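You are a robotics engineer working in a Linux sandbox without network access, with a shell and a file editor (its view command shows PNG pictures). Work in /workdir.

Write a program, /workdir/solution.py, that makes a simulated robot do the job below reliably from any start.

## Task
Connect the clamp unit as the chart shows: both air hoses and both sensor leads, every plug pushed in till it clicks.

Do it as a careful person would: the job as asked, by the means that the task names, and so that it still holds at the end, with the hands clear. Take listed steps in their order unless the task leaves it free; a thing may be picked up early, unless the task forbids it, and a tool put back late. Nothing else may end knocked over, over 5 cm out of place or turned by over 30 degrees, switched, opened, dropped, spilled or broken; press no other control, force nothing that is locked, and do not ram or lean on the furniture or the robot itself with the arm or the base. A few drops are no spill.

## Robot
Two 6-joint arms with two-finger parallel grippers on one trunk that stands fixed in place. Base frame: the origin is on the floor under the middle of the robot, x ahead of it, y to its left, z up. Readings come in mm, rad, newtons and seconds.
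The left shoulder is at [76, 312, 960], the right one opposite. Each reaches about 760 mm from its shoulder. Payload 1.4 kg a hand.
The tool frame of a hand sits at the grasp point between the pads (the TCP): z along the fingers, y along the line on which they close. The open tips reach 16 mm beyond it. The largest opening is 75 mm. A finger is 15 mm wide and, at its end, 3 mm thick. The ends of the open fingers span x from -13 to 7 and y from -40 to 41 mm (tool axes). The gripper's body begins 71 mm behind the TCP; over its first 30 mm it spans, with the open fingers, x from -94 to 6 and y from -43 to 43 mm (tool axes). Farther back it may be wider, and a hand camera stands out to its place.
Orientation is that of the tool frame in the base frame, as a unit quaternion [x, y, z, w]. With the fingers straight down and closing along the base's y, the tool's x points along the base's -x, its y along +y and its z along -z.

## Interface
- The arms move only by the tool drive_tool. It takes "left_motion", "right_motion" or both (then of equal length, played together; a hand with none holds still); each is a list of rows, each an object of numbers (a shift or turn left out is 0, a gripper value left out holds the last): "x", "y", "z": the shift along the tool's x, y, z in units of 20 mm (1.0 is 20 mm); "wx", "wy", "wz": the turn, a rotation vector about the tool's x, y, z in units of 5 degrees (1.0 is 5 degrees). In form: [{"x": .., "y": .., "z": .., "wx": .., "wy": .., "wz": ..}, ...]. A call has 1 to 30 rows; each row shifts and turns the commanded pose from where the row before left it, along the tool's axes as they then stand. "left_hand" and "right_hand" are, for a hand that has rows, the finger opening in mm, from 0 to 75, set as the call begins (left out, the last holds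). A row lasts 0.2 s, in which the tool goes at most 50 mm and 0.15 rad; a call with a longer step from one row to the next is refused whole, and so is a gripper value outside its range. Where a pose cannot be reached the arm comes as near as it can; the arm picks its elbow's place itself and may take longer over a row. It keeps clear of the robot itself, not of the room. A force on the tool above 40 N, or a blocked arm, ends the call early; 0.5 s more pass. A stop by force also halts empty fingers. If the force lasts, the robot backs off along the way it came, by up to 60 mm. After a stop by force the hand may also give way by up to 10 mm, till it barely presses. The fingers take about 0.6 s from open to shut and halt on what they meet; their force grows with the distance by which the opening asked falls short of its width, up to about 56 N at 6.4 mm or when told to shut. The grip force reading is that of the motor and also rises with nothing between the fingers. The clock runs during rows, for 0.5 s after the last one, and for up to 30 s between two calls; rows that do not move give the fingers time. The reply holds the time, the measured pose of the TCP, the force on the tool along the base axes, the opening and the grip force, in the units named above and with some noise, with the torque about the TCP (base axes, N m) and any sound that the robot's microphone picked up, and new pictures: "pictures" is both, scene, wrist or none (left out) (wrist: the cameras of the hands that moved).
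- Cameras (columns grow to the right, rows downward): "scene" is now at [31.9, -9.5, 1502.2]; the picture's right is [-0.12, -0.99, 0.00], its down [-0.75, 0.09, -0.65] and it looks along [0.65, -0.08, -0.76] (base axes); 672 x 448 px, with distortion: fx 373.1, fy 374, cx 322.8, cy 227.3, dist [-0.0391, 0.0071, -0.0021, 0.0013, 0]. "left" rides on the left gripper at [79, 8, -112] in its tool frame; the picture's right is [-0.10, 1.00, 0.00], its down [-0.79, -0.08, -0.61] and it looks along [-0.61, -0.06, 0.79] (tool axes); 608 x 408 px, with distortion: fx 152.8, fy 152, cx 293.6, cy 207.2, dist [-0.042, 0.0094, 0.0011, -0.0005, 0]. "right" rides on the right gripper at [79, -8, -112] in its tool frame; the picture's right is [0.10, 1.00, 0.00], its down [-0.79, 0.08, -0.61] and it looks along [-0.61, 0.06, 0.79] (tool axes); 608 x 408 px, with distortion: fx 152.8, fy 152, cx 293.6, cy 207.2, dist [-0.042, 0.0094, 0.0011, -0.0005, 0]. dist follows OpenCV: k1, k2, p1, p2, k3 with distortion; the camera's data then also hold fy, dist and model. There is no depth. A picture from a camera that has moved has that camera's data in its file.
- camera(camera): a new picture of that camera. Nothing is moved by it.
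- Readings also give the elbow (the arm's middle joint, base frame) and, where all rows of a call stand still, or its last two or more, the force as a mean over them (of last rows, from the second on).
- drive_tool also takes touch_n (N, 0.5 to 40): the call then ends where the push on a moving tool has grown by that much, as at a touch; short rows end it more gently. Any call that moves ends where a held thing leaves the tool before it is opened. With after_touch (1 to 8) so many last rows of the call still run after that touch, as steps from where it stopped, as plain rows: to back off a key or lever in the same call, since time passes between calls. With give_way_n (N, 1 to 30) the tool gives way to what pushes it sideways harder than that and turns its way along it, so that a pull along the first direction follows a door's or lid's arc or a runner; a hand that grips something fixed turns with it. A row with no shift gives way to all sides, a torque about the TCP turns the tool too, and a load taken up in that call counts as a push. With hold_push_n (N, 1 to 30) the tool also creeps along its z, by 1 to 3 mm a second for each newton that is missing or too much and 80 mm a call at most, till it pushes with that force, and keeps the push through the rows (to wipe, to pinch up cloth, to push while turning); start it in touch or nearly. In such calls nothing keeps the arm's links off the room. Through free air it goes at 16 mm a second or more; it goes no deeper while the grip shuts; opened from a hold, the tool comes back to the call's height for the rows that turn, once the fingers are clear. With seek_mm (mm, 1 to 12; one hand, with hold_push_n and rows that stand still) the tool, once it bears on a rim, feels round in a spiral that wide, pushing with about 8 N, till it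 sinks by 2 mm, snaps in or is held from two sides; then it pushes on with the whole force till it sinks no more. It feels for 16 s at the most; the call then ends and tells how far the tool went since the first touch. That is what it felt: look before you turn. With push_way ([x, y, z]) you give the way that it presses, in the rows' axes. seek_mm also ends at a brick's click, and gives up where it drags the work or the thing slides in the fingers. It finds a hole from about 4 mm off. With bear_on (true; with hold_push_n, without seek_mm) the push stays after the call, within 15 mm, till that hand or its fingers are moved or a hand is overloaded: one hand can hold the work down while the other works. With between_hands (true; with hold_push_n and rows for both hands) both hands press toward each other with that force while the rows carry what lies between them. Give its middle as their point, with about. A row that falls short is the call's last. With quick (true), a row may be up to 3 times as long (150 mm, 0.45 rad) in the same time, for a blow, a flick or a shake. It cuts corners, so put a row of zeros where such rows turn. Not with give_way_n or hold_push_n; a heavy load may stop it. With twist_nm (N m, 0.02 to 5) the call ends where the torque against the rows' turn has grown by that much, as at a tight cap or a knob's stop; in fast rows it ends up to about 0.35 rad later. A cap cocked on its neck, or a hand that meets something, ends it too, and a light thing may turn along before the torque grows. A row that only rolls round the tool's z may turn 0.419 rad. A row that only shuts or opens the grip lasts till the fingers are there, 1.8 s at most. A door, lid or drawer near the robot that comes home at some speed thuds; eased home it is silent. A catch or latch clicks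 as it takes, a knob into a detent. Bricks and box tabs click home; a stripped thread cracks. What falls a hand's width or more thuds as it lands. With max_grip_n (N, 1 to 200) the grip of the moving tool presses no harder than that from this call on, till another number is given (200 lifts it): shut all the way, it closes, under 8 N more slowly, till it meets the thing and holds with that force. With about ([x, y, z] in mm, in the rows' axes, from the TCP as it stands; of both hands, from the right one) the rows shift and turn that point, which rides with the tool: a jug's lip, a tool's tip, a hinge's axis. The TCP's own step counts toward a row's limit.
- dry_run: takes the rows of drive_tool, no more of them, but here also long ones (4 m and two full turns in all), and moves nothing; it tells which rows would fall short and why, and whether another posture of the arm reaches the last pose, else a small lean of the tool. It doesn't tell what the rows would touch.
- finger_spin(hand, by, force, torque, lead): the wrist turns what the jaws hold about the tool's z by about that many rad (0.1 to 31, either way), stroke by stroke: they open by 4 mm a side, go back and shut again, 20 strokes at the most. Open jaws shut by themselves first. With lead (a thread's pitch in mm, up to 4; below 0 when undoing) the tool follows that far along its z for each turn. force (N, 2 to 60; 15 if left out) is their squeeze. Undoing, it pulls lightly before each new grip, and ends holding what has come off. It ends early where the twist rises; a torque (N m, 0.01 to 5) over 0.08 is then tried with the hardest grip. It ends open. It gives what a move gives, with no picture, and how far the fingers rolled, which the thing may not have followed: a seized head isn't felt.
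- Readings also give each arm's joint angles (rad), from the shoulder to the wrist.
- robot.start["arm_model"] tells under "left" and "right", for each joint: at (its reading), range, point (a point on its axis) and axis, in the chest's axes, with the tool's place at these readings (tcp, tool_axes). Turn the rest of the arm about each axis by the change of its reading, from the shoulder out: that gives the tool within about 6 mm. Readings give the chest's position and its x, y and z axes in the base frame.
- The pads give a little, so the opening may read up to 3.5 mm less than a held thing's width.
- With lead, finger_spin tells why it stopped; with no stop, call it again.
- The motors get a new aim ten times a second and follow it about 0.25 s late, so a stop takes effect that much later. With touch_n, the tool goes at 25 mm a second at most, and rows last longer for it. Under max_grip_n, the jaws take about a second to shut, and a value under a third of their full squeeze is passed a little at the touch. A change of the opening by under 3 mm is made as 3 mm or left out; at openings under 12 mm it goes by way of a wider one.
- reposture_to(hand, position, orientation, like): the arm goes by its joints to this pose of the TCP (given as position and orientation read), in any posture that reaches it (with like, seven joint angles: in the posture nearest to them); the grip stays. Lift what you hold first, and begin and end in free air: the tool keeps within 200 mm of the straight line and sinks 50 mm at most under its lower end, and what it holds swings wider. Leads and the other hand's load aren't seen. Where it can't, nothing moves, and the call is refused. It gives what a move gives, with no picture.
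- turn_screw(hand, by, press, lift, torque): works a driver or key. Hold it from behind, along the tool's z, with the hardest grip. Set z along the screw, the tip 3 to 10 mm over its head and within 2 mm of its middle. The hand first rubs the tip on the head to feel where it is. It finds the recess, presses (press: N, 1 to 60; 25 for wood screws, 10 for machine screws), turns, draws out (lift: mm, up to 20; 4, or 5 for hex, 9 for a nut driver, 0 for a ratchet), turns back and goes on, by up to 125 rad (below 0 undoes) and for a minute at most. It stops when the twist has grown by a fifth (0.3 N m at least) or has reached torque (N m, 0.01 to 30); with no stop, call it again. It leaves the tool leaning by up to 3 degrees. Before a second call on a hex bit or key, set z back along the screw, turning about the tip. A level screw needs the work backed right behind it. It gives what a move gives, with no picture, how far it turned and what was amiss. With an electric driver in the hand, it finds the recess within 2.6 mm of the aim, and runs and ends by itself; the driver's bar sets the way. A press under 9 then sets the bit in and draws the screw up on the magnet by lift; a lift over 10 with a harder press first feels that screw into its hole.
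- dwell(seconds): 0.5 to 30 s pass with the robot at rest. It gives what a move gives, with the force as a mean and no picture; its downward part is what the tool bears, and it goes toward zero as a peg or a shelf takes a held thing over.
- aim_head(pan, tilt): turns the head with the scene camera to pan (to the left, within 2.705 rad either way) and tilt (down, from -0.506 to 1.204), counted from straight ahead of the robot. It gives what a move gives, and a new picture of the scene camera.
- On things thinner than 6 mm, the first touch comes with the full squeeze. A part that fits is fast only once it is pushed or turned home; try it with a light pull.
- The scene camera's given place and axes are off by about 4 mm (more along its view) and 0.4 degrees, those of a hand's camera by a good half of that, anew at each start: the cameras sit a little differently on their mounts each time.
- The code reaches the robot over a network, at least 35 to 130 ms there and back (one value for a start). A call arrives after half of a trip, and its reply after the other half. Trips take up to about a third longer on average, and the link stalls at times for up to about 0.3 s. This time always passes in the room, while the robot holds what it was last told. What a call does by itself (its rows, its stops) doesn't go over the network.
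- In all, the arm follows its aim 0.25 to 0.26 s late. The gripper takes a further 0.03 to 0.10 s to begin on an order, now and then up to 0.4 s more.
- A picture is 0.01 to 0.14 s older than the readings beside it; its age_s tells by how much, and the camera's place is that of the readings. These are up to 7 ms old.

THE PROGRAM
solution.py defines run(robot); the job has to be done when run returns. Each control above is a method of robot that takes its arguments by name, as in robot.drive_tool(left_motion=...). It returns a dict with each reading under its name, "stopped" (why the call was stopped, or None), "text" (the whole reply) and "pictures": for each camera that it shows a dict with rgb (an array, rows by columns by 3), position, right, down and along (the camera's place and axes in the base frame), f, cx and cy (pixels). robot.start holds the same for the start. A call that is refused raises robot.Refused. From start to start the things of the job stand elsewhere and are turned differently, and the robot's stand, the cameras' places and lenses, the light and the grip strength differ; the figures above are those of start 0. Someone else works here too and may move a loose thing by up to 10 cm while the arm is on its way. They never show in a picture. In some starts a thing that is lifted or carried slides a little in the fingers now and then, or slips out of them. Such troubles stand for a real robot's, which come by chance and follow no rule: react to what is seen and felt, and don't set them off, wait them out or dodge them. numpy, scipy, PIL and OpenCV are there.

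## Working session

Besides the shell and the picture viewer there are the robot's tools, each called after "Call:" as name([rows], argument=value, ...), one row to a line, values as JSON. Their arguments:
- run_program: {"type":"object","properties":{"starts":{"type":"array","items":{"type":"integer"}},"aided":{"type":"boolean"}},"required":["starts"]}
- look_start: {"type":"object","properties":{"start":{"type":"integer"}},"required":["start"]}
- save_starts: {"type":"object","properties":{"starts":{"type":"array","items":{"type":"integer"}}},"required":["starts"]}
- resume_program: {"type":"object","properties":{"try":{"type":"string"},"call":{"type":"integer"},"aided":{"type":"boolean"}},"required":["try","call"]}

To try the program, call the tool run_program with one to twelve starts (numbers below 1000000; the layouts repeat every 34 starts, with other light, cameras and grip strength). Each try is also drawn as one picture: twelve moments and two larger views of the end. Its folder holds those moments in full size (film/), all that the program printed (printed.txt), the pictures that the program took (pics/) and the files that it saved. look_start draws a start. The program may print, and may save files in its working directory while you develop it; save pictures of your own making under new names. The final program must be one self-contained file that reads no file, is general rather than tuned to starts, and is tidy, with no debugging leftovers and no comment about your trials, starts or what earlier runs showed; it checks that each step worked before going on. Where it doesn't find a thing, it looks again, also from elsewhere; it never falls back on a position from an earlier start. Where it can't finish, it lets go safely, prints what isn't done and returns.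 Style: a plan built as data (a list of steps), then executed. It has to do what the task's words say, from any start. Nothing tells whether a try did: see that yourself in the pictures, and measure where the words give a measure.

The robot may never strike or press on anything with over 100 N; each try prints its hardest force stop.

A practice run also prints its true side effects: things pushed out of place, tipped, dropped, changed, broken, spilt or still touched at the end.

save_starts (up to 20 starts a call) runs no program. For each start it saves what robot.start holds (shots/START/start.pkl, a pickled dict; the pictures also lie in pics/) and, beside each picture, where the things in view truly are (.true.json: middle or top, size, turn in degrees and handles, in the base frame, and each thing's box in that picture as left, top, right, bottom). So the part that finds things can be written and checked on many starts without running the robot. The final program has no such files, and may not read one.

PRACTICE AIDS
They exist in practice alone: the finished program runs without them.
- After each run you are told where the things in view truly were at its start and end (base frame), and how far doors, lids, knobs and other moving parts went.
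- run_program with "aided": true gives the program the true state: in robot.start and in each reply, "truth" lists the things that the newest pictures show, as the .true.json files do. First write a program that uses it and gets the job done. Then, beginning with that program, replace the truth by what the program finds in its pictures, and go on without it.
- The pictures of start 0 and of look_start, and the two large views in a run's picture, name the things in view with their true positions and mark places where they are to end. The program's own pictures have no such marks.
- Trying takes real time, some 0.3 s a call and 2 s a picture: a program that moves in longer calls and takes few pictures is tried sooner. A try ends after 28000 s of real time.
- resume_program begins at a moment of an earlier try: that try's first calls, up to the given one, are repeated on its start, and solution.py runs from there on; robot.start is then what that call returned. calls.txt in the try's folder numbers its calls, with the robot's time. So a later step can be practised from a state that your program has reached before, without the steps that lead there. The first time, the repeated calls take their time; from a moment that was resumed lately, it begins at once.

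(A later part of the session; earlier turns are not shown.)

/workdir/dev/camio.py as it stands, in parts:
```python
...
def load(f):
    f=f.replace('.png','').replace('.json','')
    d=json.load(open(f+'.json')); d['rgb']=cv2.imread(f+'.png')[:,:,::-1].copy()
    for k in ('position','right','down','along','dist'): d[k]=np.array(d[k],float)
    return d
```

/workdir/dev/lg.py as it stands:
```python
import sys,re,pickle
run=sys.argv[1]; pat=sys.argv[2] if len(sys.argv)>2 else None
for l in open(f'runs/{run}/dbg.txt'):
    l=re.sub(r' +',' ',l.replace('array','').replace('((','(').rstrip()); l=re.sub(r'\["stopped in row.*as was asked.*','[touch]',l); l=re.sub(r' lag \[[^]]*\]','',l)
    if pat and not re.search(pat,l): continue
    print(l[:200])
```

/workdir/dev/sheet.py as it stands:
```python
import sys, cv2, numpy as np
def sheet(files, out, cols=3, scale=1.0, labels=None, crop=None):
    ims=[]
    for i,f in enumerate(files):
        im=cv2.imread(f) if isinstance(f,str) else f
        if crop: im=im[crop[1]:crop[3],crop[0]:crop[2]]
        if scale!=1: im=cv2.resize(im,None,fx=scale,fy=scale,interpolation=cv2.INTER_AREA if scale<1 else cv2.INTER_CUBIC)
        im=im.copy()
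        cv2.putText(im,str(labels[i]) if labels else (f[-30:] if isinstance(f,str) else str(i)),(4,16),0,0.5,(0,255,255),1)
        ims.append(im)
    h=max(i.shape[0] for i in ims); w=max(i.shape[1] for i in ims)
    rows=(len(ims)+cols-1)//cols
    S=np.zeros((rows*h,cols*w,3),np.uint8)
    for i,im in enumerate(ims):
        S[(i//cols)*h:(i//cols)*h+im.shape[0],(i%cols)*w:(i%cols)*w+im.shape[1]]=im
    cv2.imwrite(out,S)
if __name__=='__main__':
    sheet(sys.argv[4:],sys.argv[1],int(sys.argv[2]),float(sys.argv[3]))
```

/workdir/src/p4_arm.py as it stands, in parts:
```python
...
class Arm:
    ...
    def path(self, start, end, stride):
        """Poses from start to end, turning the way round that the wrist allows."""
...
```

```bash
cd /workdir; python3 dev/lg.py 016_start5 '^(?! (feel|push))' | head -150
```

```text
unit [463.13 -74. 740. ] 0.5721814585951609
4 learn 0.83 [-0.5 7. -1.2 0.2 1.4 0.9] t 11.7 at [-94.48 158.36 128.65] F [-0.8, 1.5, 0.3] w 35.0 0.1 []
5 learn 0.75 [-0.1 6.9 -1.6 -0.1 1.7 1.3] t 14.5 at [-88.8 230.9 128.72] F [0.2, 0.3, -1.3] w 35.0 0.0 []
7 learn 0.86 [ 1.3 4. -1.1 0.4 1.1 1.5] t 20.5 at [ -91.97 -146.29 127.77] F [-0.6, -0.9, -0.1] w 35.0 0.0 []
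8 learn 0.85 [ 3.4 6.4 -0.8 0.6 0.7 1.3] t 23.3 at [ -85.71 -228.74 130.64] F [-1.8, 1.0, -1.1] w 35.0 0.1 []
 found black hose [([-101.4, 453. , 7.2, -0.6, 84. ]), 0.94), ([-135.4, 86.6, 7.2, -0.8, -94.5]), 0.92)]
 truth [([-97., 454., 7.]), -5.0, 90), ([-135., 77., 7.]), -5.0, 90)]
plan black hose OPEN left False 28.0 0.0 [4.0, 0.0]
11 hover 0.67 t 32.8 at [-135.67 96.18 83.44] F [0.3, 0.0, 0.5] w 35.0 0.1 []
 found black hose [([-135.8, 85.6, 7.1, -0.2, -95.3]), 0.96)]
13 touch 0.65 sunk -1.0 t 36.6 at [-136.17 93.65 17.6 ] F [-1.2, 1.4, 3.1] w 34.8 0.1 [touch]
 between [-135.8 88.4 7.4 -0.1 -96.3] 0.94 miss [ 0.9 1.4 0.2 0. -0.5 -1.1]
14 shut t 38.6 at [-135.67 93.65 17.7 ] F [-0.5, -0.5, 0.6] w 12.6 51.7 []
 held [-0.91 0. 11.05] [-0.88 -0. 0.47]
18 front 0.80 tip [-9.87 0.35 -2. ] t 46.7 at [-46.44 61.12 57.6 ] F [-1.4, 1.4, -0.9] w 12.6 52.0 []
 eased [11.49 0.53 0.54] [ 1.08 -2.84 4.03] True
TROUBLE the left arm: out of reach
 found black hose []
 truth [([-14., 54., 50.]), 91.0, 91)]
TROUBLE no loose plug of the black hose is in view
 found black hose []
 truth [([-14., 54., 50.]), 91.0, 91)]
TROUBLE no loose plug of the black hose is in view
 found black hose []
 truth [([-14., 54., 50.]), 91.0, 91)]
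TROUBLE no loose plug of the black hose is in view
 found black hose []
 truth [([-14., 54., 50.]), 91.0, 91)]
TROUBLE no loose plug of the black hose is in view
 found black hose []
 truth [([-14., 54., 50.]), 91.0, 91)]
TROUBLE no loose plug of the black hose is in view
 found black hose []
 truth [([-14., 54., 50.]), 91.0, 91)]
TROUBLE no loose plug of the black hose is in view
 found black hose []
 truth [([-14., 54., 50.]), 91.0, 91)]
TROUBLE no loose plug of the black hose is in view
 found yellow lead [([-148.6, -410.8, 7.2, -0.3, -92.1]), 0.96), ([-140.2, -39.8, 7.3, 0.3, 86.7]), 0.95), ([-143.2, -100.7, 7.1, 0.1, -92.8]), 0.75), ([-149.5, -249.3, 7.1, 0.1, -99.3]), 0.75), ([-14
 truth [([-142., -41., 7.]), -1.0, 90), ([-153., -419., 7.]), -1.0, 90)]
plan yellow lead SWITCH right False 28.0 0.0 [4.0, 0.0]
48 hover 0.63 t 100.7 at [-145.68 -49. 84.75] F [-0.5, 0.0, 1.4] w 35.0 0.1 []
 found yellow lead [([-142. , -42.1, 7.4, -0.5, 88.5]), 0.97)]
50 touch 0.66 sunk 0.6 t 104.9 at [-139.98 -48.75 16.32] F [-0.8, -0.2, 3.5] w 34.8 0.0 [touch]
 between [-141.7 -40.7 7.1 0.2 89.4] 0.96 miss [-2. 0.5 -0.1 -0.4 -0.4 0.7]
51 shut t 106.8 at [-139.27 -48.84 16.92] F [0.1, 0.1, -0.9] w 12.6 52.0 []
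 held [-2.48 0. 12.25] [-0.88 0. 0.48]
55 front 0.75 tip [-9.68 -0.27 -1.79] t 114.9 at [-48.71 -11.27 58.07] F [0.7, 0.3, 0.1] w 12.6 52.0 []
 eased [13.97 1.97 0.68] [-0.94 -1.34 -3.45] True
 found yellow lead [([-167. , -292.5, 7.2, -0.2, -89.4]), 0.95), ([-62.7, -22.7, 7.2, 0. , 24.3]), 0.83), ([-76.4, -27.9, 7.2, 0. , 34.9]), 0.78), ([-120. , -66. , 7.2, -0.2, 65.3]), 0.74), ([ -99.7, 
 truth [([-14., -16., 50.]), -90.0, 90), ([-170., -301., 7.]), 1.0, 90)]
plan yellow lead X2 right False 28.0 0.0 [0.0]
80 hover 0.60 t 157.2 at [-168.61 -281.22 83.75] F [-0.4, -0.8, 1.0] w 34.6 0.0 []
 found yellow lead [([-166.8, -291.7, 7.6, -0.9, -89.6]), 0.97)]
82 touch 0.57 sunk -0.5 t 161.4 at [-167.06 -284.74 17.35] F [0.1, 2.4, 4.3] w 34.6 0.1 [touch]
 between [-167.8 -291.9 7.1 0.3 -88.7] 0.96 miss [-0.9 -0.1 -0.1 -0.1 -0.1 0.6]
83 shut t 163.3 at [-167.46 -284.64 17.54] F [0.4, -0.8, 0.4] w 12.6 52.1 []
 held [-2.18 -0. 12.04] [-0.88 0. 0.47]
87 front 0.66 tip [-4.28 1.06 0.63] t 172.1 at [ -43.42 -229.28 59.9 ] F [-1.3, 0.1, 0.1] w 12.6 52.2 []
 eased [12.9 -0.72 -0.51] [0.81 0.13 4.25] True
 found blue hose [([ 35. , 419.6, 7.2, 0.5, -145.6]), 0.94), ([ -8.2, 481.9, 7.2, 0.7, -145.4]), 0.94)]
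 truth [([ -6., 475., 7.]), -55.0, 90), ([ 36., 413., 7.]), -55.0, 90)]
plan blue hose 4 left True 28.0 0.0 [10.0, 14.0]
turn round to [ 40. 459.6 7.2 -0. -69.4]
111 hover 0.64 t 215.1 at [ 30.37 427.64 81.05] F [0.9, 0.9, 0.8] w 34.6 0.1 []
 found blue hose [([ 36.8, 421.3, 6.9, 2. , -145.3]), 0.96)]
113 touch 0.39 sunk -0.1 t 218.8 at [ 35.62 422.94 16.54] F [0.5, -0.8, 3.5] w 34.6 0.0 [touch]
 between [ 38. 421.7 7.2 0.2 -144.8] 0.83 miss [ 1.1 -2.1 0. -0.7 -0.1 0.3]
114 shut t 220.7 at [ 35.63 423.92 16.54] F [0.0, -0.8, 0.8] w 12.6 52.1 []
 found blue hose [([-53.7, 452.3, 7.2, 0.7, -79.3]), 0.94), ([ 37.6, 474.7, 7.2, 0.5, -69.8]), 0.94), ([-71.9, 591.7, 7.3, -2.4, 74.1]), 0.81), ([-42.6, 604.7, 7.1, -0.4, 23.1]), 0.75), ([-28. , 607.6
 truth [([-50., 444., 7.]), 11.0, 90), ([ 43., 466., 7.]), 21.0, 90)]
plan blue hose 4 left False 28.0 0.0 [4.0, 0.0]
121 hover 0.74 t 240.3 at [ 30.73 494.89 85.3 ] F [-0.8, 0.8, 1.2] w 34.6 0.0 []
 found blue hose [([ 39.7, 471.8, 7.5, 0.5, -70.4]), 0.96)]
123 touch 0.68 sunk -1.0 t 244.2 at [ 38.94 479.08 17.93] F [1.3, 0.9, 3.6] w 34.6 0.2 [touch]
 between [ 39.7 472.2 7.1 0.4 -70.1] 0.95 miss [-1.7 0.2 -0.1 0.2 0.1 0.4]
124 shut t 246.2 at [ 37.23 478.39 17.84] F [1.6, 1.9, 3.6] w 12.6 52.2 []
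 held [-1.43 -0. 11.62] [-0.88 0. 0.48]
128 front 0.70 tip [-6.75 -0.17 0.86] t 256.9 at [-45.01 225.08 60.07] F [-1.8, 1.2, -0.5] w 12.6 51.3 []
 eased [13.87 -0.58 0.54] [ 3.11 -0.89 -1.83] True
 found blue hose [([-45.7, 121.7, 7.2, -0. , -21.7]), 0.94)]
 truth [([-42., 114., 7.]), 69.0, 90), ([-12., 219., 50.]), 90.0, 90)]
plan blue hose SHUT left False 28.0 0.0 [0.0]
153 hover 0.71 t 299.2 at [-53.05 135.03 81.89] F [-0.2, 1.3, 0.2] w 34.6 0.0 []
 found blue hose [([-47.3, 122.2, 7.9, 0.9, -20.8]), 0.96)]
155 touch 0.54 sunk 0.7 t 303.2 at [-53.17 125.65 16.94] F [-0.7, 0.1, 5.3] w 34.6 0.1 [touch]
 between [-46.4 121.7 7.2 0.7 -21.1] 0.96 miss [-0.7 -1.3 -0. -0.1 0.3 -0. ]
156 shut t 305.1 at [-52.77 125.65 17.04] F [-0.7, 0.8, 0.2] w 13.5 52.5 []
 held [-1.98 -0. 11.87] [-0.88 -0. 0.48]
160 front 0.64 tip [-7.09 -0.11 0.05] t 311.8 at [-45.97 134.48 59.26] F [-2.0, 0.8, -0.8] w 13.5 51.7 []
 eased [14.92 1.7 -0.36] [-1.09 0.44 -0.06] True
 found green lead [([ 78.9, -443.3, 7.2, 0.5, -172.8]), 0.96), ([ 71. , -368. , 7.2, 0.5, -172.3]), 0.96)]
 truth [([ 63., -375., 7.]), -84.0, 90), ([ 70., -451., 7.]), -84.0, 90)]
plan green lead X3 right True 28.0 0.0 [14.0, 10.0]
turn round to [ 40. -428. 7.2 -0. 65.2]
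182 hover 0.63 t 351.1 at [ 69.6 -366.49 82.64] F [-0.6, -1.1, 0.5] w 34.6 0.0 []
 found green lead [([ 71.1, -367.9, 7.2, 0.6, -173.2]), 0.96)]
184 touch 0.42 sunk -0.2 t 355.1 at [ 70.56 -366.92 16.9 ] F [-1.8, 0.7, 0.9] w 34.6 0.0 [touch]
 between [ 70.7 -368.8 7.1 -0.2 -172.5] 0.86 miss [-1.3 -2.1 -0.1 -0.6 0.4 0.6]
185 shut t 357.0 at [ 71.06 -366.53 16.99] F [-1.8, 1.0, 0.6] w 12.6 52.4 []
 found green lead [([ -52.6, -398.3, 7.2, 0.4, 79.7]), 0.96), ([ 45.1, -417.5, 7.2, 0.2, 64.7]), 0.96)]
 truth [([ 42., -419., 7.]), 158.0, 90), ([ -57., -399., 7.]), 171.0, 90)]
plan green lead X3 right False 28.0 0.0 [5.5, 0.0]
192 hover 0.70 t 377.9 at [ 43.91 -418.39 85.52] F [-0.5, 0.4, 0.5] w 34.6 0.2 []
 found green lead [([ 43.8, -417. , 7.4, -0.3, 68.3]), 0.97)]
194 touch 0.92 sunk -1.5 t 381.9 at [ 42.8 -420.28 18.25] F [-2.6, 1.7, 0.5] w 34.6 0.0 [touch]
 between [ 42.9 -418.7 7. 0.4 66.9] 0.95 miss [-2.8 -5.4 -0.1 -0.7 0.5 -1.3]
197 touch 0.97 sunk -2.2 t 385.7 at [ 40.44 -425.59 18.55] F [-1.3, 0.9, 3.0] w 34.6 0.1 [touch]
 between [ 42.8 -419.1 7. 0.5 67.2] 0.94 miss [-0.5 -0.5 -0.2 -0.4 1.2 -0.3]
198 shut t 387.7 at [ 41.13 -426.61 19.17] F [-3.1, 2.5, 0.6] w 12.7 52.0 []
 held [-1.34 0. 11.8 ] [-0.87 -0. 0.49]
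TROUBLE the right arm: out of reach
 found green lead [([ -73.3, -398.4, 7.3, 0.6, 35.9]), 0.95), ([ -57.3, -416.4, 7.2, 0.4, 63.5]), 0.93)]
 truth [([ -60., -418., 7.]), 154.0, 90), ([ -75., -400., 7.]), 130.0, 90)]
plan green lead X3 right False 28.0 0.0 [4.0, 0.0]
207 hover 0.81 t 408.2 at [ -62.26 -419.95 84.7 ] F [0.1, 0.7, -0.2] w 34.7 0.1 []
 found green lead [([ -59.4, -416. , 7.5, -0.9, 64.3]), 0.97), ([ -75.7, -396.1, 7.3, -0.3, 40. ]), 0.97)]
209 touch 0.78 sunk -4.2 t 411.8 at [ -60.38 -422.9 21.44] F [0.9, -1.6, -1.1] w 34.6 0.1 [touch]
 between [ -60.7 -421. 6.9 0.7 64.2] 0.94 miss [-3.9 -4.7 -0.3 0.1 0.5 -0. ]
212 touch 0.76 sunk -4.0 t 415.7 at [ -64.67 -426.38 20.62] F [0.3, 0.0, -0.5] w 34.6 0.0 [touch]
 between [ -60.8 -419.8 6.9 0.6 64.9] 0.94 miss [ 0.5 -0.2 -0.2 -0.1 0.2 0.5]
213 shut t 417.6 at [ -64.87 -426.18 20.82] F [-0.1, -0.3, -0.8] w 12.6 51.7 []
 held [-2.09 -0. 12.19] [-0.88 0. 0.48]
217 front 0.63 tip [-5.04 0.6 -0.1 ] t 428.0 at [ -44.32 -274.44 59.27] F [-1.9, -0.9, -0.1] w 12.6 51.6 []
 eased [-2.19 1.5 -1.58] [-1.73 -0.01 -1.6 ] False
238 front 0.65 tip [-8.06 1.26 0.81] t 457.6 at [ -47.27 -274.57 60.88] F [-2.2, 0.4, 0.6] w 12.6 52.0 []
 eased [10.77 1.84 2.39] [ 0.73 -1.04 1.11] True
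 found green lead [([ -71. , -316. , 7.2, -0.5, -83.4]), 0.89), ([-144.4, -231.4, 7.1, -0.3, 110. ]), 0.8), ([ -69.5, -292.8, 7.2, -0. , -18.4]), 0.8), ([-120.7, -274. , 7.1, -0.1, 158. ]), 0.77), ([-
 truth [([ -17., -281., 50.]), 90.0, 90), ([ -74., -326., 7.]), 7.0, 90)]
plan green lead PART right False 28.0 -18.0 [np.float64(6.1113369887881195)]
259 hover 0.39 t 494.5 at [ -71.56 -303.64 86.05] F [0.7, 0.6, 0.9] w 34.6 0.0 []
 found green lead [([ -72. , -316.6, 8. , -0.2, -82.1]), 0.94)]
261 touch 0.30 sunk 1.3 t 498.6 at [ -70.6 -307.76 16.24] F [2.5, 1.0, 2.4] w 34.6 0.1 [touch]
 between [ -72.9 -318.5 7. 0.7 -82.6] 0.93 miss [-0.9 -3.4 -0.2 0.2 0.1 -0.2]
262 shut t 500.7 at [ -71.1 -307.85 16.24] F [-1.2, 0.2, 2.6] w 12.7 51.8 []
 held [-5.09 -0. 13.77] [-0.87 0. 0.48]
266 front 0.62 tip [-7.5 1.01 -0.04] t 509.9 at [ -49.7 -104.93 59.32] F [-2.7, -0.8, 0.8] w 12.6 52.3 []
 eased [12.46 1.12 -0.14] [ 1.79 0.06 -3.64] True
```

```bash
cd /workdir; ls runs/016_start5/ | grep -v '^c[0-9]'; python3 dev/lg.py 016_start7 '^(?! (feel|push))' | cut -c1-170 | head -130
```

```text
calls.txt
dbg.txt
film
film.png
log.pkl
pics
printed.txt
solution.py
unit [466.65 20.67 740. ] -0.41221258658401383
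4 learn 0.82 [5.3 2. 1.8 0.7 0.2 1.3] t 12.6 at [-90.71 151.81 133.19] F [-2.5, 1.3, 0.3] w 35.1 0.0 []
5 learn 0.74 [5.6 2.4 0.6 0.9 1.1 1.5] t 15.4 at [-88.19 230.92 129.29] F [-1.8, 0.2, 0.6] w 35.1 0.1 []
7 learn 0.85 [ 3.6 -0.1 -0.5 -1. -0.3 -1.5] t 21.9 at [ -88.72 -151.22 129.76] F [-1.6, -1.4, -0.1] w 35.1 0.0 []
8 learn 0.81 [ 2.7 0.8 -1.5 -0.8 0.3 -1.9] t 24.6 at [ -88.37 -231.13 130.6 ] F [-1.5, 0.3, 0.7] w 35.1 0.0 []
 found black hose [([-133.1, 70.9, 7.2, -0.6, -90.1]), 0.93), ([-128.3, 438.8, 7.2, -0.6, 88. ]), 0.93)]
 truth [([-135., 443., 7.]), -1.0, 90), ([-137., 64., 7.]), -1.0, 90)]
plan black hose OPEN left False 28.0 0.0 [0.0, 4.0]
11 hover 0.71 t 33.6 at [-136.44 83.67 82.83] F [0.4, -0.2, 1.8] w 35.1 0.1 []
 found black hose [([-133.5, 68.9, 6.8, 0.3, -90.9]), 0.95)]
13 touch 0.67 sunk -2.2 t 37.4 at [-132.67 77.02 18.55] F [0.8, 0.3, 4.1] w 35.1 0.0 [touch]
 between [-132.1 74.3 7.4 -0.4 -92.7] 0.93 miss [ 0.7 4.7 0.2 0.1 -0.5 -1.9]
16 touch 0.63 sunk -1.6 t 41.4 at [-132.24 79.85 18.48] F [1.8, 0.3, 3.9] w 35.1 0.0 [touch]
 between [-132. 75.3 7.6 -0.8 -93.8] 0.92 miss [ 0.7 3. 0.4 0.3 -0.7 -0.7]
17 shut t 43.4 at [-132.14 80.34 18.37] F [0.6, 0.9, 3.5] w 12.7 51.3 []
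 held [ 0.43 0. 10.14] [-0.89 -0. 0.46]
21 front 0.79 tip [-8.36 -1.94 -0. ] t 51.4 at [-43.48 59.15 59.17] F [-2.3, 1.6, 0.1] w 12.7 51.2 []
 eased [ 7.35 -0.37 1.27] [ 0.91 -1.4 1.57] True
 found black hose []
 truth [([-18., 59., 50.]), 92.0, 91)]
TROUBLE no loose plug of the black hose is in view
 found black hose []
 truth [([-18., 59., 50.]), 92.0, 91)]
TROUBLE no loose plug of the black hose is in view
 found black hose []
 truth [([-18., 59., 50.]), 92.0, 91)]
TROUBLE no loose plug of the black hose is in view
 found black hose []
 truth [([-18., 59., 50.]), 92.0, 91)]
TROUBLE no loose plug of the black hose is in view
 found yellow lead [([-140. , -407.5, 7.2, -0. , -99.2]), 0.95), ([-81.8, -42.4, 7.2, 0.4, 79.5]), 0.95), ([-122.6, -294.3, 7.2, 0.1, -92.8]), 0.75)]
 truth [([-85., -39., 7.]), -9.0, 90), ([-142., -415., 7.]), -9.0, 90)]
plan yellow lead SWITCH right False 28.0 0.0 [4.0, 0.0]
51 hover 0.62 t 101.5 at [-82.52 -52.96 83.47] F [0.6, 0.2, 1.6] w 35.1 0.0 []
 found yellow lead [([-83. , -41.9, 7.4, -0.6, 80.7]), 0.97)]
53 touch 0.46 sunk -0.0 t 105.7 at [-83.36 -46.03 16.9 ] F [-0.7, -1.1, 3.6] w 34.8 0.0 [touch]
 between [-83.6 -38.4 7.1 0.1 81.3] 0.96 miss [-1.4 0.2 -0. -0.2 -0.5 0.2]
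54 shut t 107.7 at [-82.25 -46.72 17.01] F [0.3, 0.7, 3.6] w 12.7 51.1 []
 held [-2.09 0. 11.97] [-0.88 0. 0.47]
58 front 0.79 tip [-8.12 0.85 -0.29] t 115.6 at [-46.52 -9.93 59.65] F [-1.5, -0.7, -0.6] w 12.7 50.9 []
 eased [16.28 0.13 0.11] [0.06 1.46 2.97] True
 found yellow lead [([-152. , -294.4, 7.2, -0. , -84.7]), 0.95), ([-53. , -14.5, 7.2, -0. , 22.1]), 0.9), ([-115.1, -58.8, 7.2, 0. , 63.6]), 0.76), ([ -75.2, -22.7, 7.2, 
 truth [([-18., -11., 50.]), -90.0, 90), ([-152., -301., 7.]), 6.0, 90)]
plan yellow lead X2 right False 28.0 0.0 [0.0]
82 hover 0.65 t 156.9 at [-150.51 -284.32 82.12] F [0.7, -1.0, 1.6] w 34.6 0.0 []
 found yellow lead [([-153. , -293. , 7.6, -1. , -84.4]), 0.97)]
84 touch 0.61 sunk 0.5 t 161.2 at [-154.12 -287.14 16.43] F [1.2, 1.6, 1.0] w 34.6 0.1 [touch]
 between [-151.2 -295.2 7.1 0.2 -83.7] 0.96 miss [ 2. -0.6 -0. 1.1 0.2 1.1]
85 shut t 163.4 at [-156.53 -287.85 16.44] F [0.4, 0.6, 0.8] w 12.7 51.0 []
 held [-2.6 0. 12.36] [-0.87 0. 0.49]
89 front 0.67 tip [-5.37 0.94 0.4 ] t 172.1 at [ -45.05 -229.64 60.02] F [-0.7, -0.8, -1.0] w 12.7 51.3 []
 eased [14.93 1.64 -0.1 ] [1.34 0.23 0.14] True
 found blue hose [([ 5.7, 448.6, 7.1, 1. , -172. ]), 0.94), ([ 16.2, 373.5, 7.1, 0.9, -171.9]), 0.93)]
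 truth [([ -6., 447., 7.]), -82.0, 90), ([ 6., 371., 7.]), -82.0, 90)]
plan blue hose 4 left True 28.0 0.0 [14.0, 10.0]
turn round to [ 20. 473.5 7.2 -0. -65.3]
110 hover 0.76 t 209.7 at [ 19.19 371.94 82.79] F [0.1, -0.3, 0.9] w 34.6 0.1 []
 found blue hose [([ 15.9, 373.2, 6.9, 2.1, -171.5]), 0.96)]
112 touch 0.63 sunk -0.9 t 213.5 at [ 14.48 373.14 17.25] F [-2.7, -0.8, 1.3] w 34.6 0.0 [touch]
 between [ 14.4 373.7 7.1 0.2 -171. ] 0.9 miss [-1.5 0.9 -0.1 0.3 0.2 0.4]
113 shut t 215.5 at [ 14.27 374.53 16.85] F [-0.8, -1.1, 1.8] w 12.7 51.1 []
 found blue hose [([-43.4, 447.4, 7.2, 0.7, -70.6]), 0.94), ([ 35.2, 476.5, 7.2, 0.6, -65.7]), 0.93), ([-62.9, 598.5, 7.2, -2.2, 46.8]), 0.74)]
 truth [([-50., 442., 7.]), 19.0, 90), ([ 29., 472., 7.]), 24.0, 90)]
plan blue hose 4 left False 28.0 0.0 [4.0, 0.0]
120 hover 0.88 t 235.3 at [ 36.52 485.73 80.55] F [-0.4, 0.5, 0.0] w 34.6 0.1 []
 found blue hose [([ 32.2, 476.1, 7.6, 0.1, -65.9]), 0.96)]
122 touch 0.81 sunk -0.4 t 239.2 at [ 30.99 481.46 17.51] F [-2.2, 0.2, 1.2] w 34.6 0.0 [touch]
 between [ 31.2 477.3 7.1 0.5 -64.9] 0.95 miss [-3. 2.6 -0.1 0.2 0.1 1.4]
125 touch 0.79 sunk -1.3 t 242.9 at [ 28.21 482.73 17.89] F [-1.8, -2.5, 0.4] w 34.8 0.8 [touch]
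 between [ 30.3 478.9 7.1 0.5 -65.1] 0.95 miss [-1.1 3. -0.1 0.3 0.6 0.4]
126 shut t 244.9 at [ 28.59 484.02 18.19] F [-2.0, -2.0, 0.1] w 12.7 51.3 []
 held [ 0.78 0. 10.47] [-0.87 0. 0.49]
TROUBLE the left arm: out of reach
 found blue hose [([-112.5, 452.8, 7.2, 0.7, -53.9]), 0.94), ([-66.8, 476.5, 7.2, 0.6, -66.4]), 0.94)]
 truth [([-118., 447., 7.]), 35.0, 90), ([-73., 471., 7.]), 24.0, 90)]
plan blue hose 4 left False 28.0 0.0 [4.0, 0.0]
135 hover 0.64 t 265.9 at [-73.71 479.23 84.74] F [1.4, -0.6, 0.5] w 34.6 0.2 []
 found blue hose [([-70. , 475.6, 7.9, -0.3, -65.7]), 0.96)]
137 touch 0.92 sunk -0.5 t 269.9 at [-73.37 480.01 17.93] F [1.2, 1.9, 4.6] w 34.6 0.0 [touch]
 between [-70.6 477.2 7.1 0.7 -65.8] 0.95 miss [-0.4 4. -0.1 0.2 0.1 0.1]
140 touch 0.84 sunk -1.8 t 273.8 at [-73.09 482.78 18.42] F [0.4, 0.5, 0.6] w 34.6 0.1 [touch]
 between [-71.7 478.6 7.1 0.7 -65.1] 0.95 miss [-1.7 2.6 -0.1 0.7 0.1 0.4]
141 shut t 275.8 at [-73. 483.58 18.42] F [-0.3, 0.3, 0.0] w 12.7 50.8 []
 held [ 0.72 -0. 10.51] [-0.87 0. 0.49]
TROUBLE the left arm: out of reach
 found blue hose [([-143.2, 445.8, 7.2, 0.8, -67.8]), 0.94), ([-70.8, 472.6, 7.2, 0.7, -66.9]), 0.94)]
 truth [([-150., 440., 7.]), 21.0, 90), ([-77., 468., 7.]), 23.0, 90)]
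plan blue hose 4 left False 28.0 0.0 [5.100118614950215, 0.0]
150 hover 0.63 t 296.5 at [-79.33 475.89 82.01] F [-0.4, 0.6, 0.6] w 34.6 0.2 []
 found blue hose [([-73.8, 471.5, 7.8, 0.4, -66.7]), 0.96)]
152 touch 0.89 sunk -0.7 t 300.5 at [-76.6 476.31 18.08] F [-0.6, -1.3, -0.2] w 34.6 0.1 [touch]
 between [-75. 473.2 7.1 0.6 -66.1] 0.96 miss [-1.4 3.7 -0.1 0.2 0.1 0.8]
155 touch 0.95 sunk -1.8 t 304.2 at [-77.81 480.77 18.39] F [-0.4, 0.0, -0.1] w 34.6 0.1 [touch]
 between [-75.2 473.6 7.1 0.6 -66.6] 0.96 miss [-0.4 -0.3 -0. 0.2 0.4 -0.2]
156 shut t 306.1 at [-76.83 481.66 18.79] F [-0.6, -1.1, 0.9] w 12.7 51.1 []
 held [-2.19 -0. 12.04] [-0.88 -0. 0.48]
TROUBLE the left arm: out of reach
 found blue hose [([-155. , 444.6, 7.2, 0.8, -71.8]), 0.94), ([-75.9, 468.8, 7.2, 0.6, -67.7]), 0.94)]
 truth [([-162., 439., 7.]), 17.0, 90), ([-82., 464., 7.]), 22.0, 90)]
plan blue hose 4 left False 28.0 0.0 [5.559593092362809, 0.0]
165 hover 0.62 t 327.7 at [-83.96 471.09 82.62] F [-0.5, 0.2, 0.6] w 34.6 0.0 []
 found blue hose [([-78.5, 468.1, 7.9, -0.2, -68. ]), 0.96)]
167 touch 0.95 sunk -0.4 t 331.7 at [-80.85 473.86 17.71] F [0.0, -0.2, 4.8] w 34.6 0.0 [touch]
 between [-79.6 469.3 7.1 0.6 -67.3] 0.95 miss [-1.7 2.3 -0.1 0.4 0.1 0.4]
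168 shut t 333.6 at [-80.65 474.06 18.01] F [0.0, 0.5, 0.4] w 12.7 50.7 []
 held [ 0.43 -0. 10.65] [-0.87 0. 0.49]
TROUBLE the left arm: out of reach
 found blue hose [([-158. , 443.7, 7.2, 0.9, -73.1]), 0.94), ([-79. , 463.8, 7.2, 0.7, -70. ]), 0.93)]
 truth [([-165., 438., 7.]), 16.0, 90), ([-86., 459., 7.]), 20.0, 90)]
plan blue hose 4 left False 28.0 0.0 [5.99113044570227, 0.49525846080870156]
177 hover 0.57 t 354.8 at [-88.06 468.58 82.69] F [0.8, 0.4, 0.9] w 34.6 0.1 []
 found blue hose [([-81.6, 463.5, 7.7, 0.4, -69.9]), 0.96)]
179 touch 0.97 sunk -0.6 t 358.9 at [-84.5 467.99 17.87] F [-1.4, 0.1, 3.5] w 34.6 0.0 [touch]
 between [-82.9 464.8 7.1 0.5 -69.4] 0.95 miss [-1. 3.8 -0.1 0.2 -0. 0.3]
182 touch 0.83 sunk -1.3 t 362.7 at [-85.15 469.64 17.99] F [-0.5, 0.3, 3.2] w 34.6 0.0 [touch]
 between [-83.3 465.3 7.1 0.6 -69.3] 0.95 miss [-0.7 2.7 -0.1 0.7 -0.1 -0.1]
183 shut t 364.6 at [-84.66 470.53 17.79] F [1.4, 1.3, -0.6] w 12.7 51.2 []
 held [ 0.41 0. 10.68] [-0.87 -0. 0.49]
TROUBLE the left arm: out of reach
 found blue hose [([-166.5, 442.8, 7.2, 0.8, -73.2]), 0.94), ([-85.6, 459.7, 7.2, 0.7, -70.5]), 0.93)]
 truth [([-173., 436., 7.]), 16.0, 90), ([-92., 455., 7.]), 19.0, 90)]
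plan blue hose 4 left False 28.0 0.0 [6.309784719325804, 0.668930038298142]
192 hover 0.53 t 386.2 at [-94.21 460.14 83.57] F [0.8, -0.3, 1.0] w 34.6 0.0 []
 found blue hose [([-88.5, 460. , 7.8, -0.4, -70.6]), 0.96)]
194 touch 0.92 sunk -0.6 t 390.2 at [-89.75 464.57 18.01] F [0.3, -0.7, 2.5] w 34.6 0.0 [touch]
 between [-89.2 460.7 7.1 0.6 -70.2] 0.95 miss [-2. 3.2 -0.1 0.3 0.1 0.2]
197 touch 0.88 sunk -1.2 t 393.9 at [-90.55 466.44 17.78] F [2.1, 1.1, 4.1] w 34.6 0.1 [touch]
 between [-89. 460.8 7.1 0.7 -69.8] 0.95 miss [-1.1 1.4 -0.1 0.3 0.6 0.5]
198 shut t 395.8 at [-89.57 467.94 18.47] F [-1.3, -0.5, 0.7] w 12.7 50.9 []
 held [-0.55 -0. 11.18] [-0.87 0. 0.49]
```

View /workdir/runs/016_start5/film/11_546s.png

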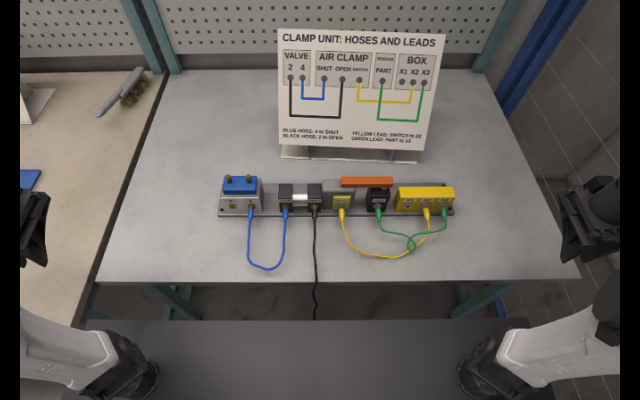

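```bash
cd /workdir; ls -l --time-style=full-iso runs/017_start5/{solution.py,dbg.txt,film.png,c003_scene.pk} runs/017_start7/{solution.py,dbg.txt,film.png,c003_scene.pk} runs/016_start5/{solution.py,c003_scene.pk,dbg.txt} runs/016_start7/{solution.py,c003_scene.pk,dbg.txt} solution.py; python3 - <<'E'
import pickle
L=pickle.load(open('runs/016_start5/log.pkl','rb'))
for i,(n,k,r) in enumerate(L):
    if 'out of reach' in r['text']:
        print(i+1,n,[l for l in r['text'].split('\n') if 'reach' in l])
print(L[20][2]['text'])
print({k:v for k,v in L[20][2].items() if k not in('text','truth')})
E
python3 dev/lg.py 016_start5 | sed -n 18,45p
```

```text
-rw-r--r-- 1 agent agent     538 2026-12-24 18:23:36.702010822 +0000 runs/016_start5/c003_scene.pk
-rw-r--r-- 1 agent agent   21868 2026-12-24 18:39:38.137113255 +0000 runs/016_start5/dbg.txt
-rw-r--r-- 1 agent agent   58236 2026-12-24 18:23:28.205778138 +0000 runs/016_start5/solution.py
-rw-r--r-- 1 agent agent     538 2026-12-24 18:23:38.029156372 +0000 runs/016_start7/c003_scene.pk
-rw-r--r-- 1 agent agent   21913 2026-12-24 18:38:34.167372873 +0000 runs/016_start7/dbg.txt
-rw-r--r-- 1 agent agent   58236 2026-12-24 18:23:28.324946600 +0000 runs/016_start7/solution.py
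-rw-r--r-- 1 agent agent     538 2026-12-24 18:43:33.420201267 +0000 runs/017_start5/c003_scene.pk
-rw-r--r-- 1 agent agent    1668 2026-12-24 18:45:04.458489754 +0000 runs/017_start5/dbg.txt
-rw-r--r-- 1 agent agent 1390373 1970-01-01 00:00:00.000000000 +0000 runs/017_start5/film.png
-rw-r--r-- 1 agent agent   59296 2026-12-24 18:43:23.115676593 +0000 runs/017_start5/solution.py
-rw-r--r-- 1 agent agent     538 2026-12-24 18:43:34.043406030 +0000 runs/017_start7/c003_scene.pk
-rw-r--r-- 1 agent agent    2062 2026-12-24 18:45:10.869098312 +0000 runs/017_start7/dbg.txt
-rw-r--r-- 1 agent agent 1377877 1970-01-01 00:00:00.000000000 +0000 runs/017_start7/film.png
-rw-r--r-- 1 agent agent   59296 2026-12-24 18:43:22.934173914 +0000 runs/017_start7/solution.py
-rw-r--r-- 1 agent agent   59296 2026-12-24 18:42:44.761104874 +0000 solution.py
38 drive_tool ["left hand out of reach, approached as far as the arm can: row 1 (row 1: the arm can't take that pose from this posture; short by 0.0 mm and 0.052 rad)"]
199 drive_tool ['right hand out of reach, approached as far as the arm can: row 7 (row 7: joint 4 at its end (1 is at the shoulder); short by 24.0 mm and 0.017 rad)']
time_s: 50.6
left_position: [422.9, -23.0, 802.2]
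left_orientation: [0.001, 0.967, -0.004, 0.256]
left_contact_force: [-2.1, 2.3, 0.7]
left_mean force: [-2.58, 1.99, -0.04]
left_wrist_torque: [-0.02, -0.01, -0.01]
left_width: 12.6
left_gripper_force: 51.7
left_joint angles: [0.789, 0.752, 0.0, 1.532, 0.468, 1.923, 0.717]
left_elbow: [201.0, 158.0, 1152.8]
right_position: [231.5, -469.5, 998.3]
right_orientation: [-0.007, 1.0, 0.004, 0.006]
right_contact_force: [0.1, -0.5, 0.0]
right_mean force: [-0.13, 0.24, -0.1]
right_wrist_torque: [0.03, -0.01, 0.02]
right_width: 35.0
right_gripper_force: 0.1
right_joint angles: [-0.674, 0.005, 0.0, 1.747, 1.386, 1.557, -0.686]
right_elbow: [77.0, -312.9, 1224.0]
left joints allow a turn about the tool's z of: [2.793, -1.222]
chest position: [-0.0, -0.2, 960.1]
chest axes: [[1.0, 0.0, 0.0], [0.0, 1.0, 0.0], [0.0, 0.0, 1.0]]
head pan, tilt: [0.002, 1.0]
{'stopped': None, 'time_s': 50.6, 'left_position': [422.9, -23.0, 802.2], 'left_orientation': [0.001, 0.967, -0.004, 0.256], 'left_contact_force': [-2.1, 2.3, 0.7], 'left_mean force': [-2.58, 1.99, -0.04], 'left_wrist_torque': [-0.02, -0.01, -0.01], 'left_width': 12.6, 'left_gripper_force': 51.7, 'left_joint angles': [0.789, 0.752, 0.0, 1.532, 0.468, 1.923, 0.717], 'left_elbow': [201.0, 158.0, 1152.8], 'right_position': [231.5, -469.5, 998.3], 'right_orientation': [-0.007, 1.0, 0.004, 0.006], 'right_contact_force': [0.1, -0.5, 0.0], 'right_mean force': [-0.13, 0.24, -0.1], 'right_wrist_torque': [0.03, -0.01, 0.02], 'right_width': 35.0, 'right_gripper_force': 0.1, 'right_joint angles': [-0.674, 0.005, 0.0, 1.747, 1.386, 1.557, -0.686], 'right_elbow': [77.0, -312.9, 1224.0], "left joints allow a turn about the tool's z of": [2.793, -1.222], 'chest position': [-0.0, -0.2, 960.1], 'chest axes': [[1.0, 0.0, 0.0], [0.0, 1.0, 0.0], [0.0, 0.0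, 1.0]], 'head pan, tilt': [0.002, 1.0]}
 feel [-2.8 -0.47 0.19] [-2.56 2.02 -0.04]
 feel [-0.52 0.51 1.19] [-1.71 1.14 0.07]
 feel [0.3 0.46 0.24] [-2.95 1.85 0.25]
 feel [0.51 0.56 0.3 ] [-3.1 1.78 -0.07]
 feel [0.39 0.66 0.03] [-4.5 1.88 2.34]
 feel [ 0.74 1.02 -0.25] [-5.16 0.01 5.7 ]
 push 6 [2.01 0.6 1. ] [-3.6 0.58 0.92] [-0.1 -0.3 0.2] []
 push 8 [4.38 1.25 1.59] [-7.27 0.05 0.38] [ 0.1 0.3 -0.1] []
 push 10 [7.4 0.95 1.64] [-8.41 0.5 -0.37] [ 0.2 0.7 -0.2] []
 push 12 [7.96 1.93 1.84] [-15.18 2.61 1.43] [-0.3 0.7 -0.1] []
 push 15 [8.79 2.66 2.09] [-15.26 0.39 0.81] [-0.1 0.3 -0.2] []
 push 18 [9.65 3.21 2.22] [-15.94 -1.71 2.88] [-0.3 0.2 -0.1] []
 push 21 [14.09 2.45 2.27] [-23.48 4.42 4.92] [-0. 0.6 -0.1] ['heard: snap']
 eased [11.49 0.53 0.54] [ 1.08 -2.84 4.03] True
TROUBLE the left arm: out of reach
 found black hose []
 truth [([-14., 54., 50.]), 91.0, 91)]
TROUBLE no loose plug of the black hose is in view
 found black hose []
 truth [([-14., 54., 50.]), 91.0, 91)]
TROUBLE no loose plug of the black hose is in view
 found black hose []
 truth [([-14., 54., 50.]), 91.0, 91)]
TROUBLE no loose plug of the black hose is in view
 found black hose []
 truth [([-14., 54., 50.]), 91.0, 91)]
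TROUBLE no loose plug of the black hose is in view
 found black hose []
```

```bash
cd /workdir; python3 dev/t_plan.py 2>&1 | tail -40; python3 -c "
import pickle,numpy as np
s=pickle.load(open('shots/5/start.pkl','rb'))
m=s['arm_model']['left']
for k,v in m.items(): print(k,v)
"
```

```text
0 5s  | 2:l0/28/0 OPEN:l0/28/0 | SWITCH:r0/28/0 X2:r0/28/0 | SHUT:Bl0(-60,448,-76) 4:Bl0(0,461,-68) | X3:Br0(-40,-390,90) PART:Br0(-60,-435,74)
3 4s  | 2:l0/28/0 OPEN:l1/28/0 | SWITCH:r0/28/0 X2:r0/28/0 | SHUT:Bl0(40,438,-60) 4:Bl0(-20,466,-64) | X3:Br0(60,-419,78) PART:Br0(40,-435,65)
4 3s  | 2:l0/28/0 OPEN:l0/28/0 | SWITCH:r0/28/0 X2:r0/28/0 | SHUT:Bl0(-60,432,-72) 4:Bl0(60,466,-72) | X3:Br0(60,-426,72) PART:Br0(40,-440,70)
5 3s  | 2:l0/28/0 OPEN:l0/28/0 | SWITCH:r0/28/0 X2:r0/28/0 | SHUT:Bl0(-60,437,-80) 4:Bl0(60,455,-70) | X3:Br0(40,-434,64) PART:Br0(40,-430,65)
6 5s  | 2:l0/28/0 OPEN:l4/35/18 | SWITCH:r0/28/0 X2:r0/28/0 | SHUT:Bl0(0,459,-96) 4:Bl0(0,445,-97) | X3:Br0(-40,-452,55) PART:Br0(-60,-446,44)
7 4s  | 2:l0/28/0 OPEN:l0/28/0 | SWITCH:r0/28/0 X2:r0/28/0 | SHUT:Bl0(-120,428,-62) 4:Bl0(20,472,-65) | X3:Br0(60,-415,79) PART:Br0(40,-436,66)
8 3s  | 2:l0/28/0 OPEN:l0/28/0 | SWITCH:r0/28/0 X2:r0/28/0 | SHUT:Bl0(-20,430,-89) 4:Bl0(-20,434,-88) | X3:Br0(20,-440,57) PART:Br0(20,-432,58)
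10 5s  | 2:l0/28/0 OPEN:l0/28/0 | SWITCH:r0/28/0 X2:r0/28/0 | SHUT:Bl0(-80,430,-68) 4:Bl0(0,476,-66) | X3:Br0(-40,-400,88) PART:Br0(-60,-436,73)
11 3s  | 2:l0/28/0 OPEN:l0/28/0 | SWITCH:r0/28/0 X2:r1/28/9 | SHUT:Bl0(20,441,-53) 4:Bl0(20,465,-60) | X3:Br0(80,-418,85) PART:Br0(60,-451,80)
12 6s  | 2:l0/28/0 OPEN:l0/28/0 | SWITCH:r0/28/0 X2:r0/28/0 | SHUT:Bl0(-40,438,-81) 4:Bl1(-20,462,-78) | X3:Br1(-40,-481,58) PART:Blinf-
13 6s  | 2:l0/28/0 OPEN:l1/28/0 | SWITCH:r0/28/0 X2:r0/28/0 | SHUT:Bl0(-60,439,-74) 4:Bl0(-20,458,-73) | X3:Br0(-20,-470,65) PART:Br0(-80,-425,67)
14 5s  | 2:l0/28/0 OPEN:l0/28/0 | SWITCH:r0/28/0 X2:r0/28/0 | SHUT:Bl0(-80,441,-66) 4:Bl0(0,460,-68) | X3:Br0(-40,-388,90) PART:Br0(-60,-419,75)
15 2s  | 2:l0/28/0 OPEN:l0/28/0 | SWITCH:r0/28/0 X2:r0/28/0 | SHUT:l5/28/-18 4:Bl0(0,475,-64) | X3:Br0(60,-434,75) PART:Br0(40,-427,65)
16 3s  | 2:r2/42/0 OPEN:l0/28/0 | SWITCH:r0/28/0 X2:r0/28/0 | SHUT:Bl0(-40,447,-87) 4:Bl0(-40,358,-111) | X3:Br0(0,-435,56) PART:Br0(-80,-445,49)
18 3s  | 2:l0/28/0 OPEN:l3/35/9 | SWITCH:r0/28/0 X2:r0/28/0 | SHUT:Bl0(40,441,-59) 4:Bl0(0,470,-64) | X3:Br0(60,-435,76) PART:Br0(40,-431,66)
21 3s  | 2:l0/28/0 OPEN:l0/28/0 | SWITCH:r0/28/0 X2:r0/28/0 | SHUT:Bl0(-60,435,-80) 4:Bl0(-20,460,-77) | X3:Br3(20,-429,63) PART:Br0(0,-424,52)
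23 4s  | 2:l1/28/-9 OPEN:l0/28/0 | SWITCH:r3/28/0 X2:r0/28/0 | SHUT:Bl0(-40,449,-84) 4:Bl0(-40,433,-87) | X3:Br0(0,-410,50) PART:Br0(0,-445,46)
25 7s  | 2:l1/28/-9 OPEN:Br6(-100,57,123) | SWITCH:r0/28/0 X2:r0/28/0 | SHUT:Bl0(-40,452,-83) 4:Bl0(0,478,-61) | X3:Br0(0,-441,58) PART:Br0(-80,-437,65)
27 2s  | 2:l1/28/0 OPEN:l0/28/0 | SWITCH:r0/28/0 X2:r0/28/0 | SHUT:Bl0(-20,451,-87) 4:Bl0(-20,435,-89) | X3:Br0(-20,-426,45) PART:r3/28/18
28 8s  | 2:l0/28/0 OPEN:l0/28/0 | SWITCH:r0/28/0 X2:r0/28/0 | SHUT:Bl0(-20,430,-93) 4:Bl0(-40,362,-92) | X3:Br0(-40,-462,60) PART:Br2(-100,-413,61)
29 7s  | 2:l0/28/0 OPEN:l0/28/0 | SWITCH:r0/28/0 X2:r0/28/0 | SHUT:Bl0(-40,447,-84) 4:Bl2(0,471,-72) | X3:Br0(0,-480,64) PART:Br3(-100,-426,65)
30 4s  | 2:l0/28/0 OPEN:l0/28/0 | SWITCH:r0/28/0 X2:r0/28/0 | SHUT:Bl0(-80,428,-65) 4:Bl0(60,453,-69) | X3:Br0(-40,-389,88) PART:Br0(-120,-405,72)
33 7s  | 2:l0/28/0 OPEN:l0/28/0 | SWITCH:r1/35/0 X2:r0/28/0 | SHUT:Bl3(-120,347,-69) 4:Bl0(-40,457,-60) | X3:Br0(-40,-402,86) PART:Br0(-20,-456,89)
at [-0.43319, 0.09704, 0.0, 1.59034, 1.46293, 1.57813, -0.42307]
range [[-2.58309, 3.01942], [-1.53589, 2.05949], [0.0, 0.0], [0.03491, 3.05433], [-1.53589, 1.53589], [0.03491, 3.10669], [-2.05949, 2.05949]]
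point [[60.0, 300.0, -40.9], [78.2, 308.4, 0.0], [78.2, 308.4, 0.0], [101.4, 319.1, 262.8], [328.6, 424.2, 293.8], [363.8, 440.5, 219.5], [327.6, 424.1, 184.5]]
axis [[0.0, 0.0, -1.0], [-0.4198, 0.9076, 0.0], [0.0, 0.0, 0.0], [-0.4198, 0.9076, 0.0], [-0.4198, 0.9076, 0.0], [0.9076, 0.4198, -0.0089], [0.0111, -0.0029, 0.9999]]
slides [False, False, False, False, False, False, False]
tcp [282.1, 424.0, 54.0]
tool_axes [[-0.9999, -0.0102, 0.0111], [-0.0102, 0.9999, 0.003], [-0.0111, 0.0029, -0.9999]]
```

```bash
cd /workdir; ls runs/016_start5/pics | tr '\n' ' '; python3 - <<'E'
import pickle,glob,os,sys,cv2
sys.path.insert(0,'dev')
from sheet import sheet
run='runs/016_start5'
pics={c:sorted(glob.glob(f'{run}/pics/*_{c}.png'))[1:] for c in ('left','right','scene')}
m={}
for f in sorted(glob.glob(f'{run}/c*.pk')):
    b=os.path.basename(f)[1:-3]; n,c=b.split('_'); m[int(n)]=pics[c].pop(0)
ims=[];lab=[]
for n in (13,15,18,52,55,84,128,160,266):
    im=cv2.rotate(cv2.imread(m[n]),cv2.ROTATE_180)[120:290,215:415]
    ims.append(im);lab.append(n)
sheet(ims,'tmp/a.png',3,2.3,lab)
L=pickle.load(open(f'{run}/log.pkl','rb'))
for i in range(30,41):
    n,k,r=L[i]; print(i+1,n,r.get('left_position'),r.get('left_orientation'),r.get('left_contact_force'),r.get('left_width'),r.get('left_joint angles'))
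E
```

```text
000_left.json 000_left.png 000_right.json 000_right.png 000_scene.json 000_scene.png 003_scene.json 003_scene.png 004_left.json 004_left.png 006_left.json 006_left.png 009_right.json 009_right.png 010_right.json 010_right.png 013_scene.json 013_scene.png 014_left.json 014_left.png 017_left.json 017_left.png 020_left.json 020_left.png 024_left.json 024_left.png 052_scene.json 052_scene.png 053_scene.json 053_scene.png 054_scene.json 054_scene.png 055_scene.json 055_scene.png 056_scene.json 056_scene.png 057_scene.json 057_scene.png 058_scene.json 058_scene.png 059_scene.json 059_scene.png 060_right.json 060_right.png 063_right.json 063_right.png 066_right.json 066_right.png 070_right.json 070_right.png 099_scene.json 099_scene.png 100_right.json 100_right.png 103_right.json 103_right.png 105_right.json 105_right.png 109_right.json 109_right.png 135_scene.json 135_scene.png 136_left.json 136_left.png 138_left.json 138_left.png 142_left.json 142_left.png 147_scene.json 147_scene.png 148_left.json 148_left.png 150_left.json 150_left.png 152_left.json 152_left.png 156_left.json 156_left.png 182_scene.json 182_scene.png 183_left.json 183_left.png 185_left.json 185_left.png 187_left.json 187_left.png 191_left.json 191_left.png 214_scene.json 214_scene.png 215_right.json 215_right.png 217_right.json 217_right.png 220_right.json 220_right.png 225_scene.json 225_scene.png 226_right.json 226_right.png 228_right.json 228_right.png 231_right.json 231_right.png 233_right.json 233_right.png 241_scene.json 241_scene.png 242_right.json 242_right.png 244_right.json 244_right.png 247_right.json 247_right.png 249_right.json 249_right.png 253_right.json 253_right.png 275_right.json 275_right.png 296_scene.json 296_scene.png 297_right.json 297_right.png 299_right.json 299_right.png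 301_right.json 301_right.png 304_right.json 304_right.png 329_scene.json 329_scene.png 31 drive_tool [437.0, -19.8, 804.1] [0.001, 0.967, -0.002, 0.256] [-15.7, -0.1, 1.8] 12.6 [0.764, 0.778, 0.0, 1.482, 0.489, 1.918, 0.693]
32 drive_tool [438.0, -19.2, 804.3] [0.002, 0.967, -0.001, 0.255] [-14.2, -3.7, 4.9] 12.6 [0.763, 0.782, 0.0, 1.473, 0.494, 1.916, 0.689]
33 drive_tool [443.9, -19.9, 804.1] [0.001, 0.966, -0.003, 0.258] [-23.3, 4.8, 5.7] 12.6 [0.756, 0.794, 0.0, 1.454, 0.496, 1.916, 0.684]
34 drive_tool [441.5, -19.9, 805.7] [0.002, 0.967, -0.004, 0.256] [-7.2, -7.3, -4.7] 12.6 [0.757, 0.785, 0.0, 1.463, 0.496, 1.913, 0.684]
35 drive_tool [439.7, -22.2, 805.6] [0.004, 0.967, -0.007, 0.255] [-5.1, 2.1, -9.1] 12.6 [0.761, 0.784, 0.0, 1.466, 0.492, 1.906, 0.684]
36 drive_tool [437.3, -21.9, 803.9] [0.005, 0.968, -0.005, 0.25] [-0.1, -0.5, -5.1] 12.6 [0.763, 0.787, 0.0, 1.463, 0.501, 1.902, 0.688]
37 drive_tool [436.7, -21.5, 802.7] [0.005, 0.967, -0.006, 0.254] [1.8, -2.0, 3.6] 12.6 [0.764, 0.784, 0.0, 1.478, 0.485, 1.906, 0.686]
38 drive_tool [435.9, -21.6, 802.2] [0.005, 0.967, -0.006, 0.253] [0.4, -0.3, 1.1] 34.6 [0.764, 0.782, 0.0, 1.482, 0.483, 1.906, 0.686]
39 drive_tool [225.5, 477.3, 995.5] [-0.008, 1.0, 0.0, 0.005] [-0.5, -0.7, -1.3] 34.6 [-0.709, 0.003, 0.0, 1.758, 1.372, 1.564, -0.693]
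40 camera None None None None None
41 camera None None None None None
```

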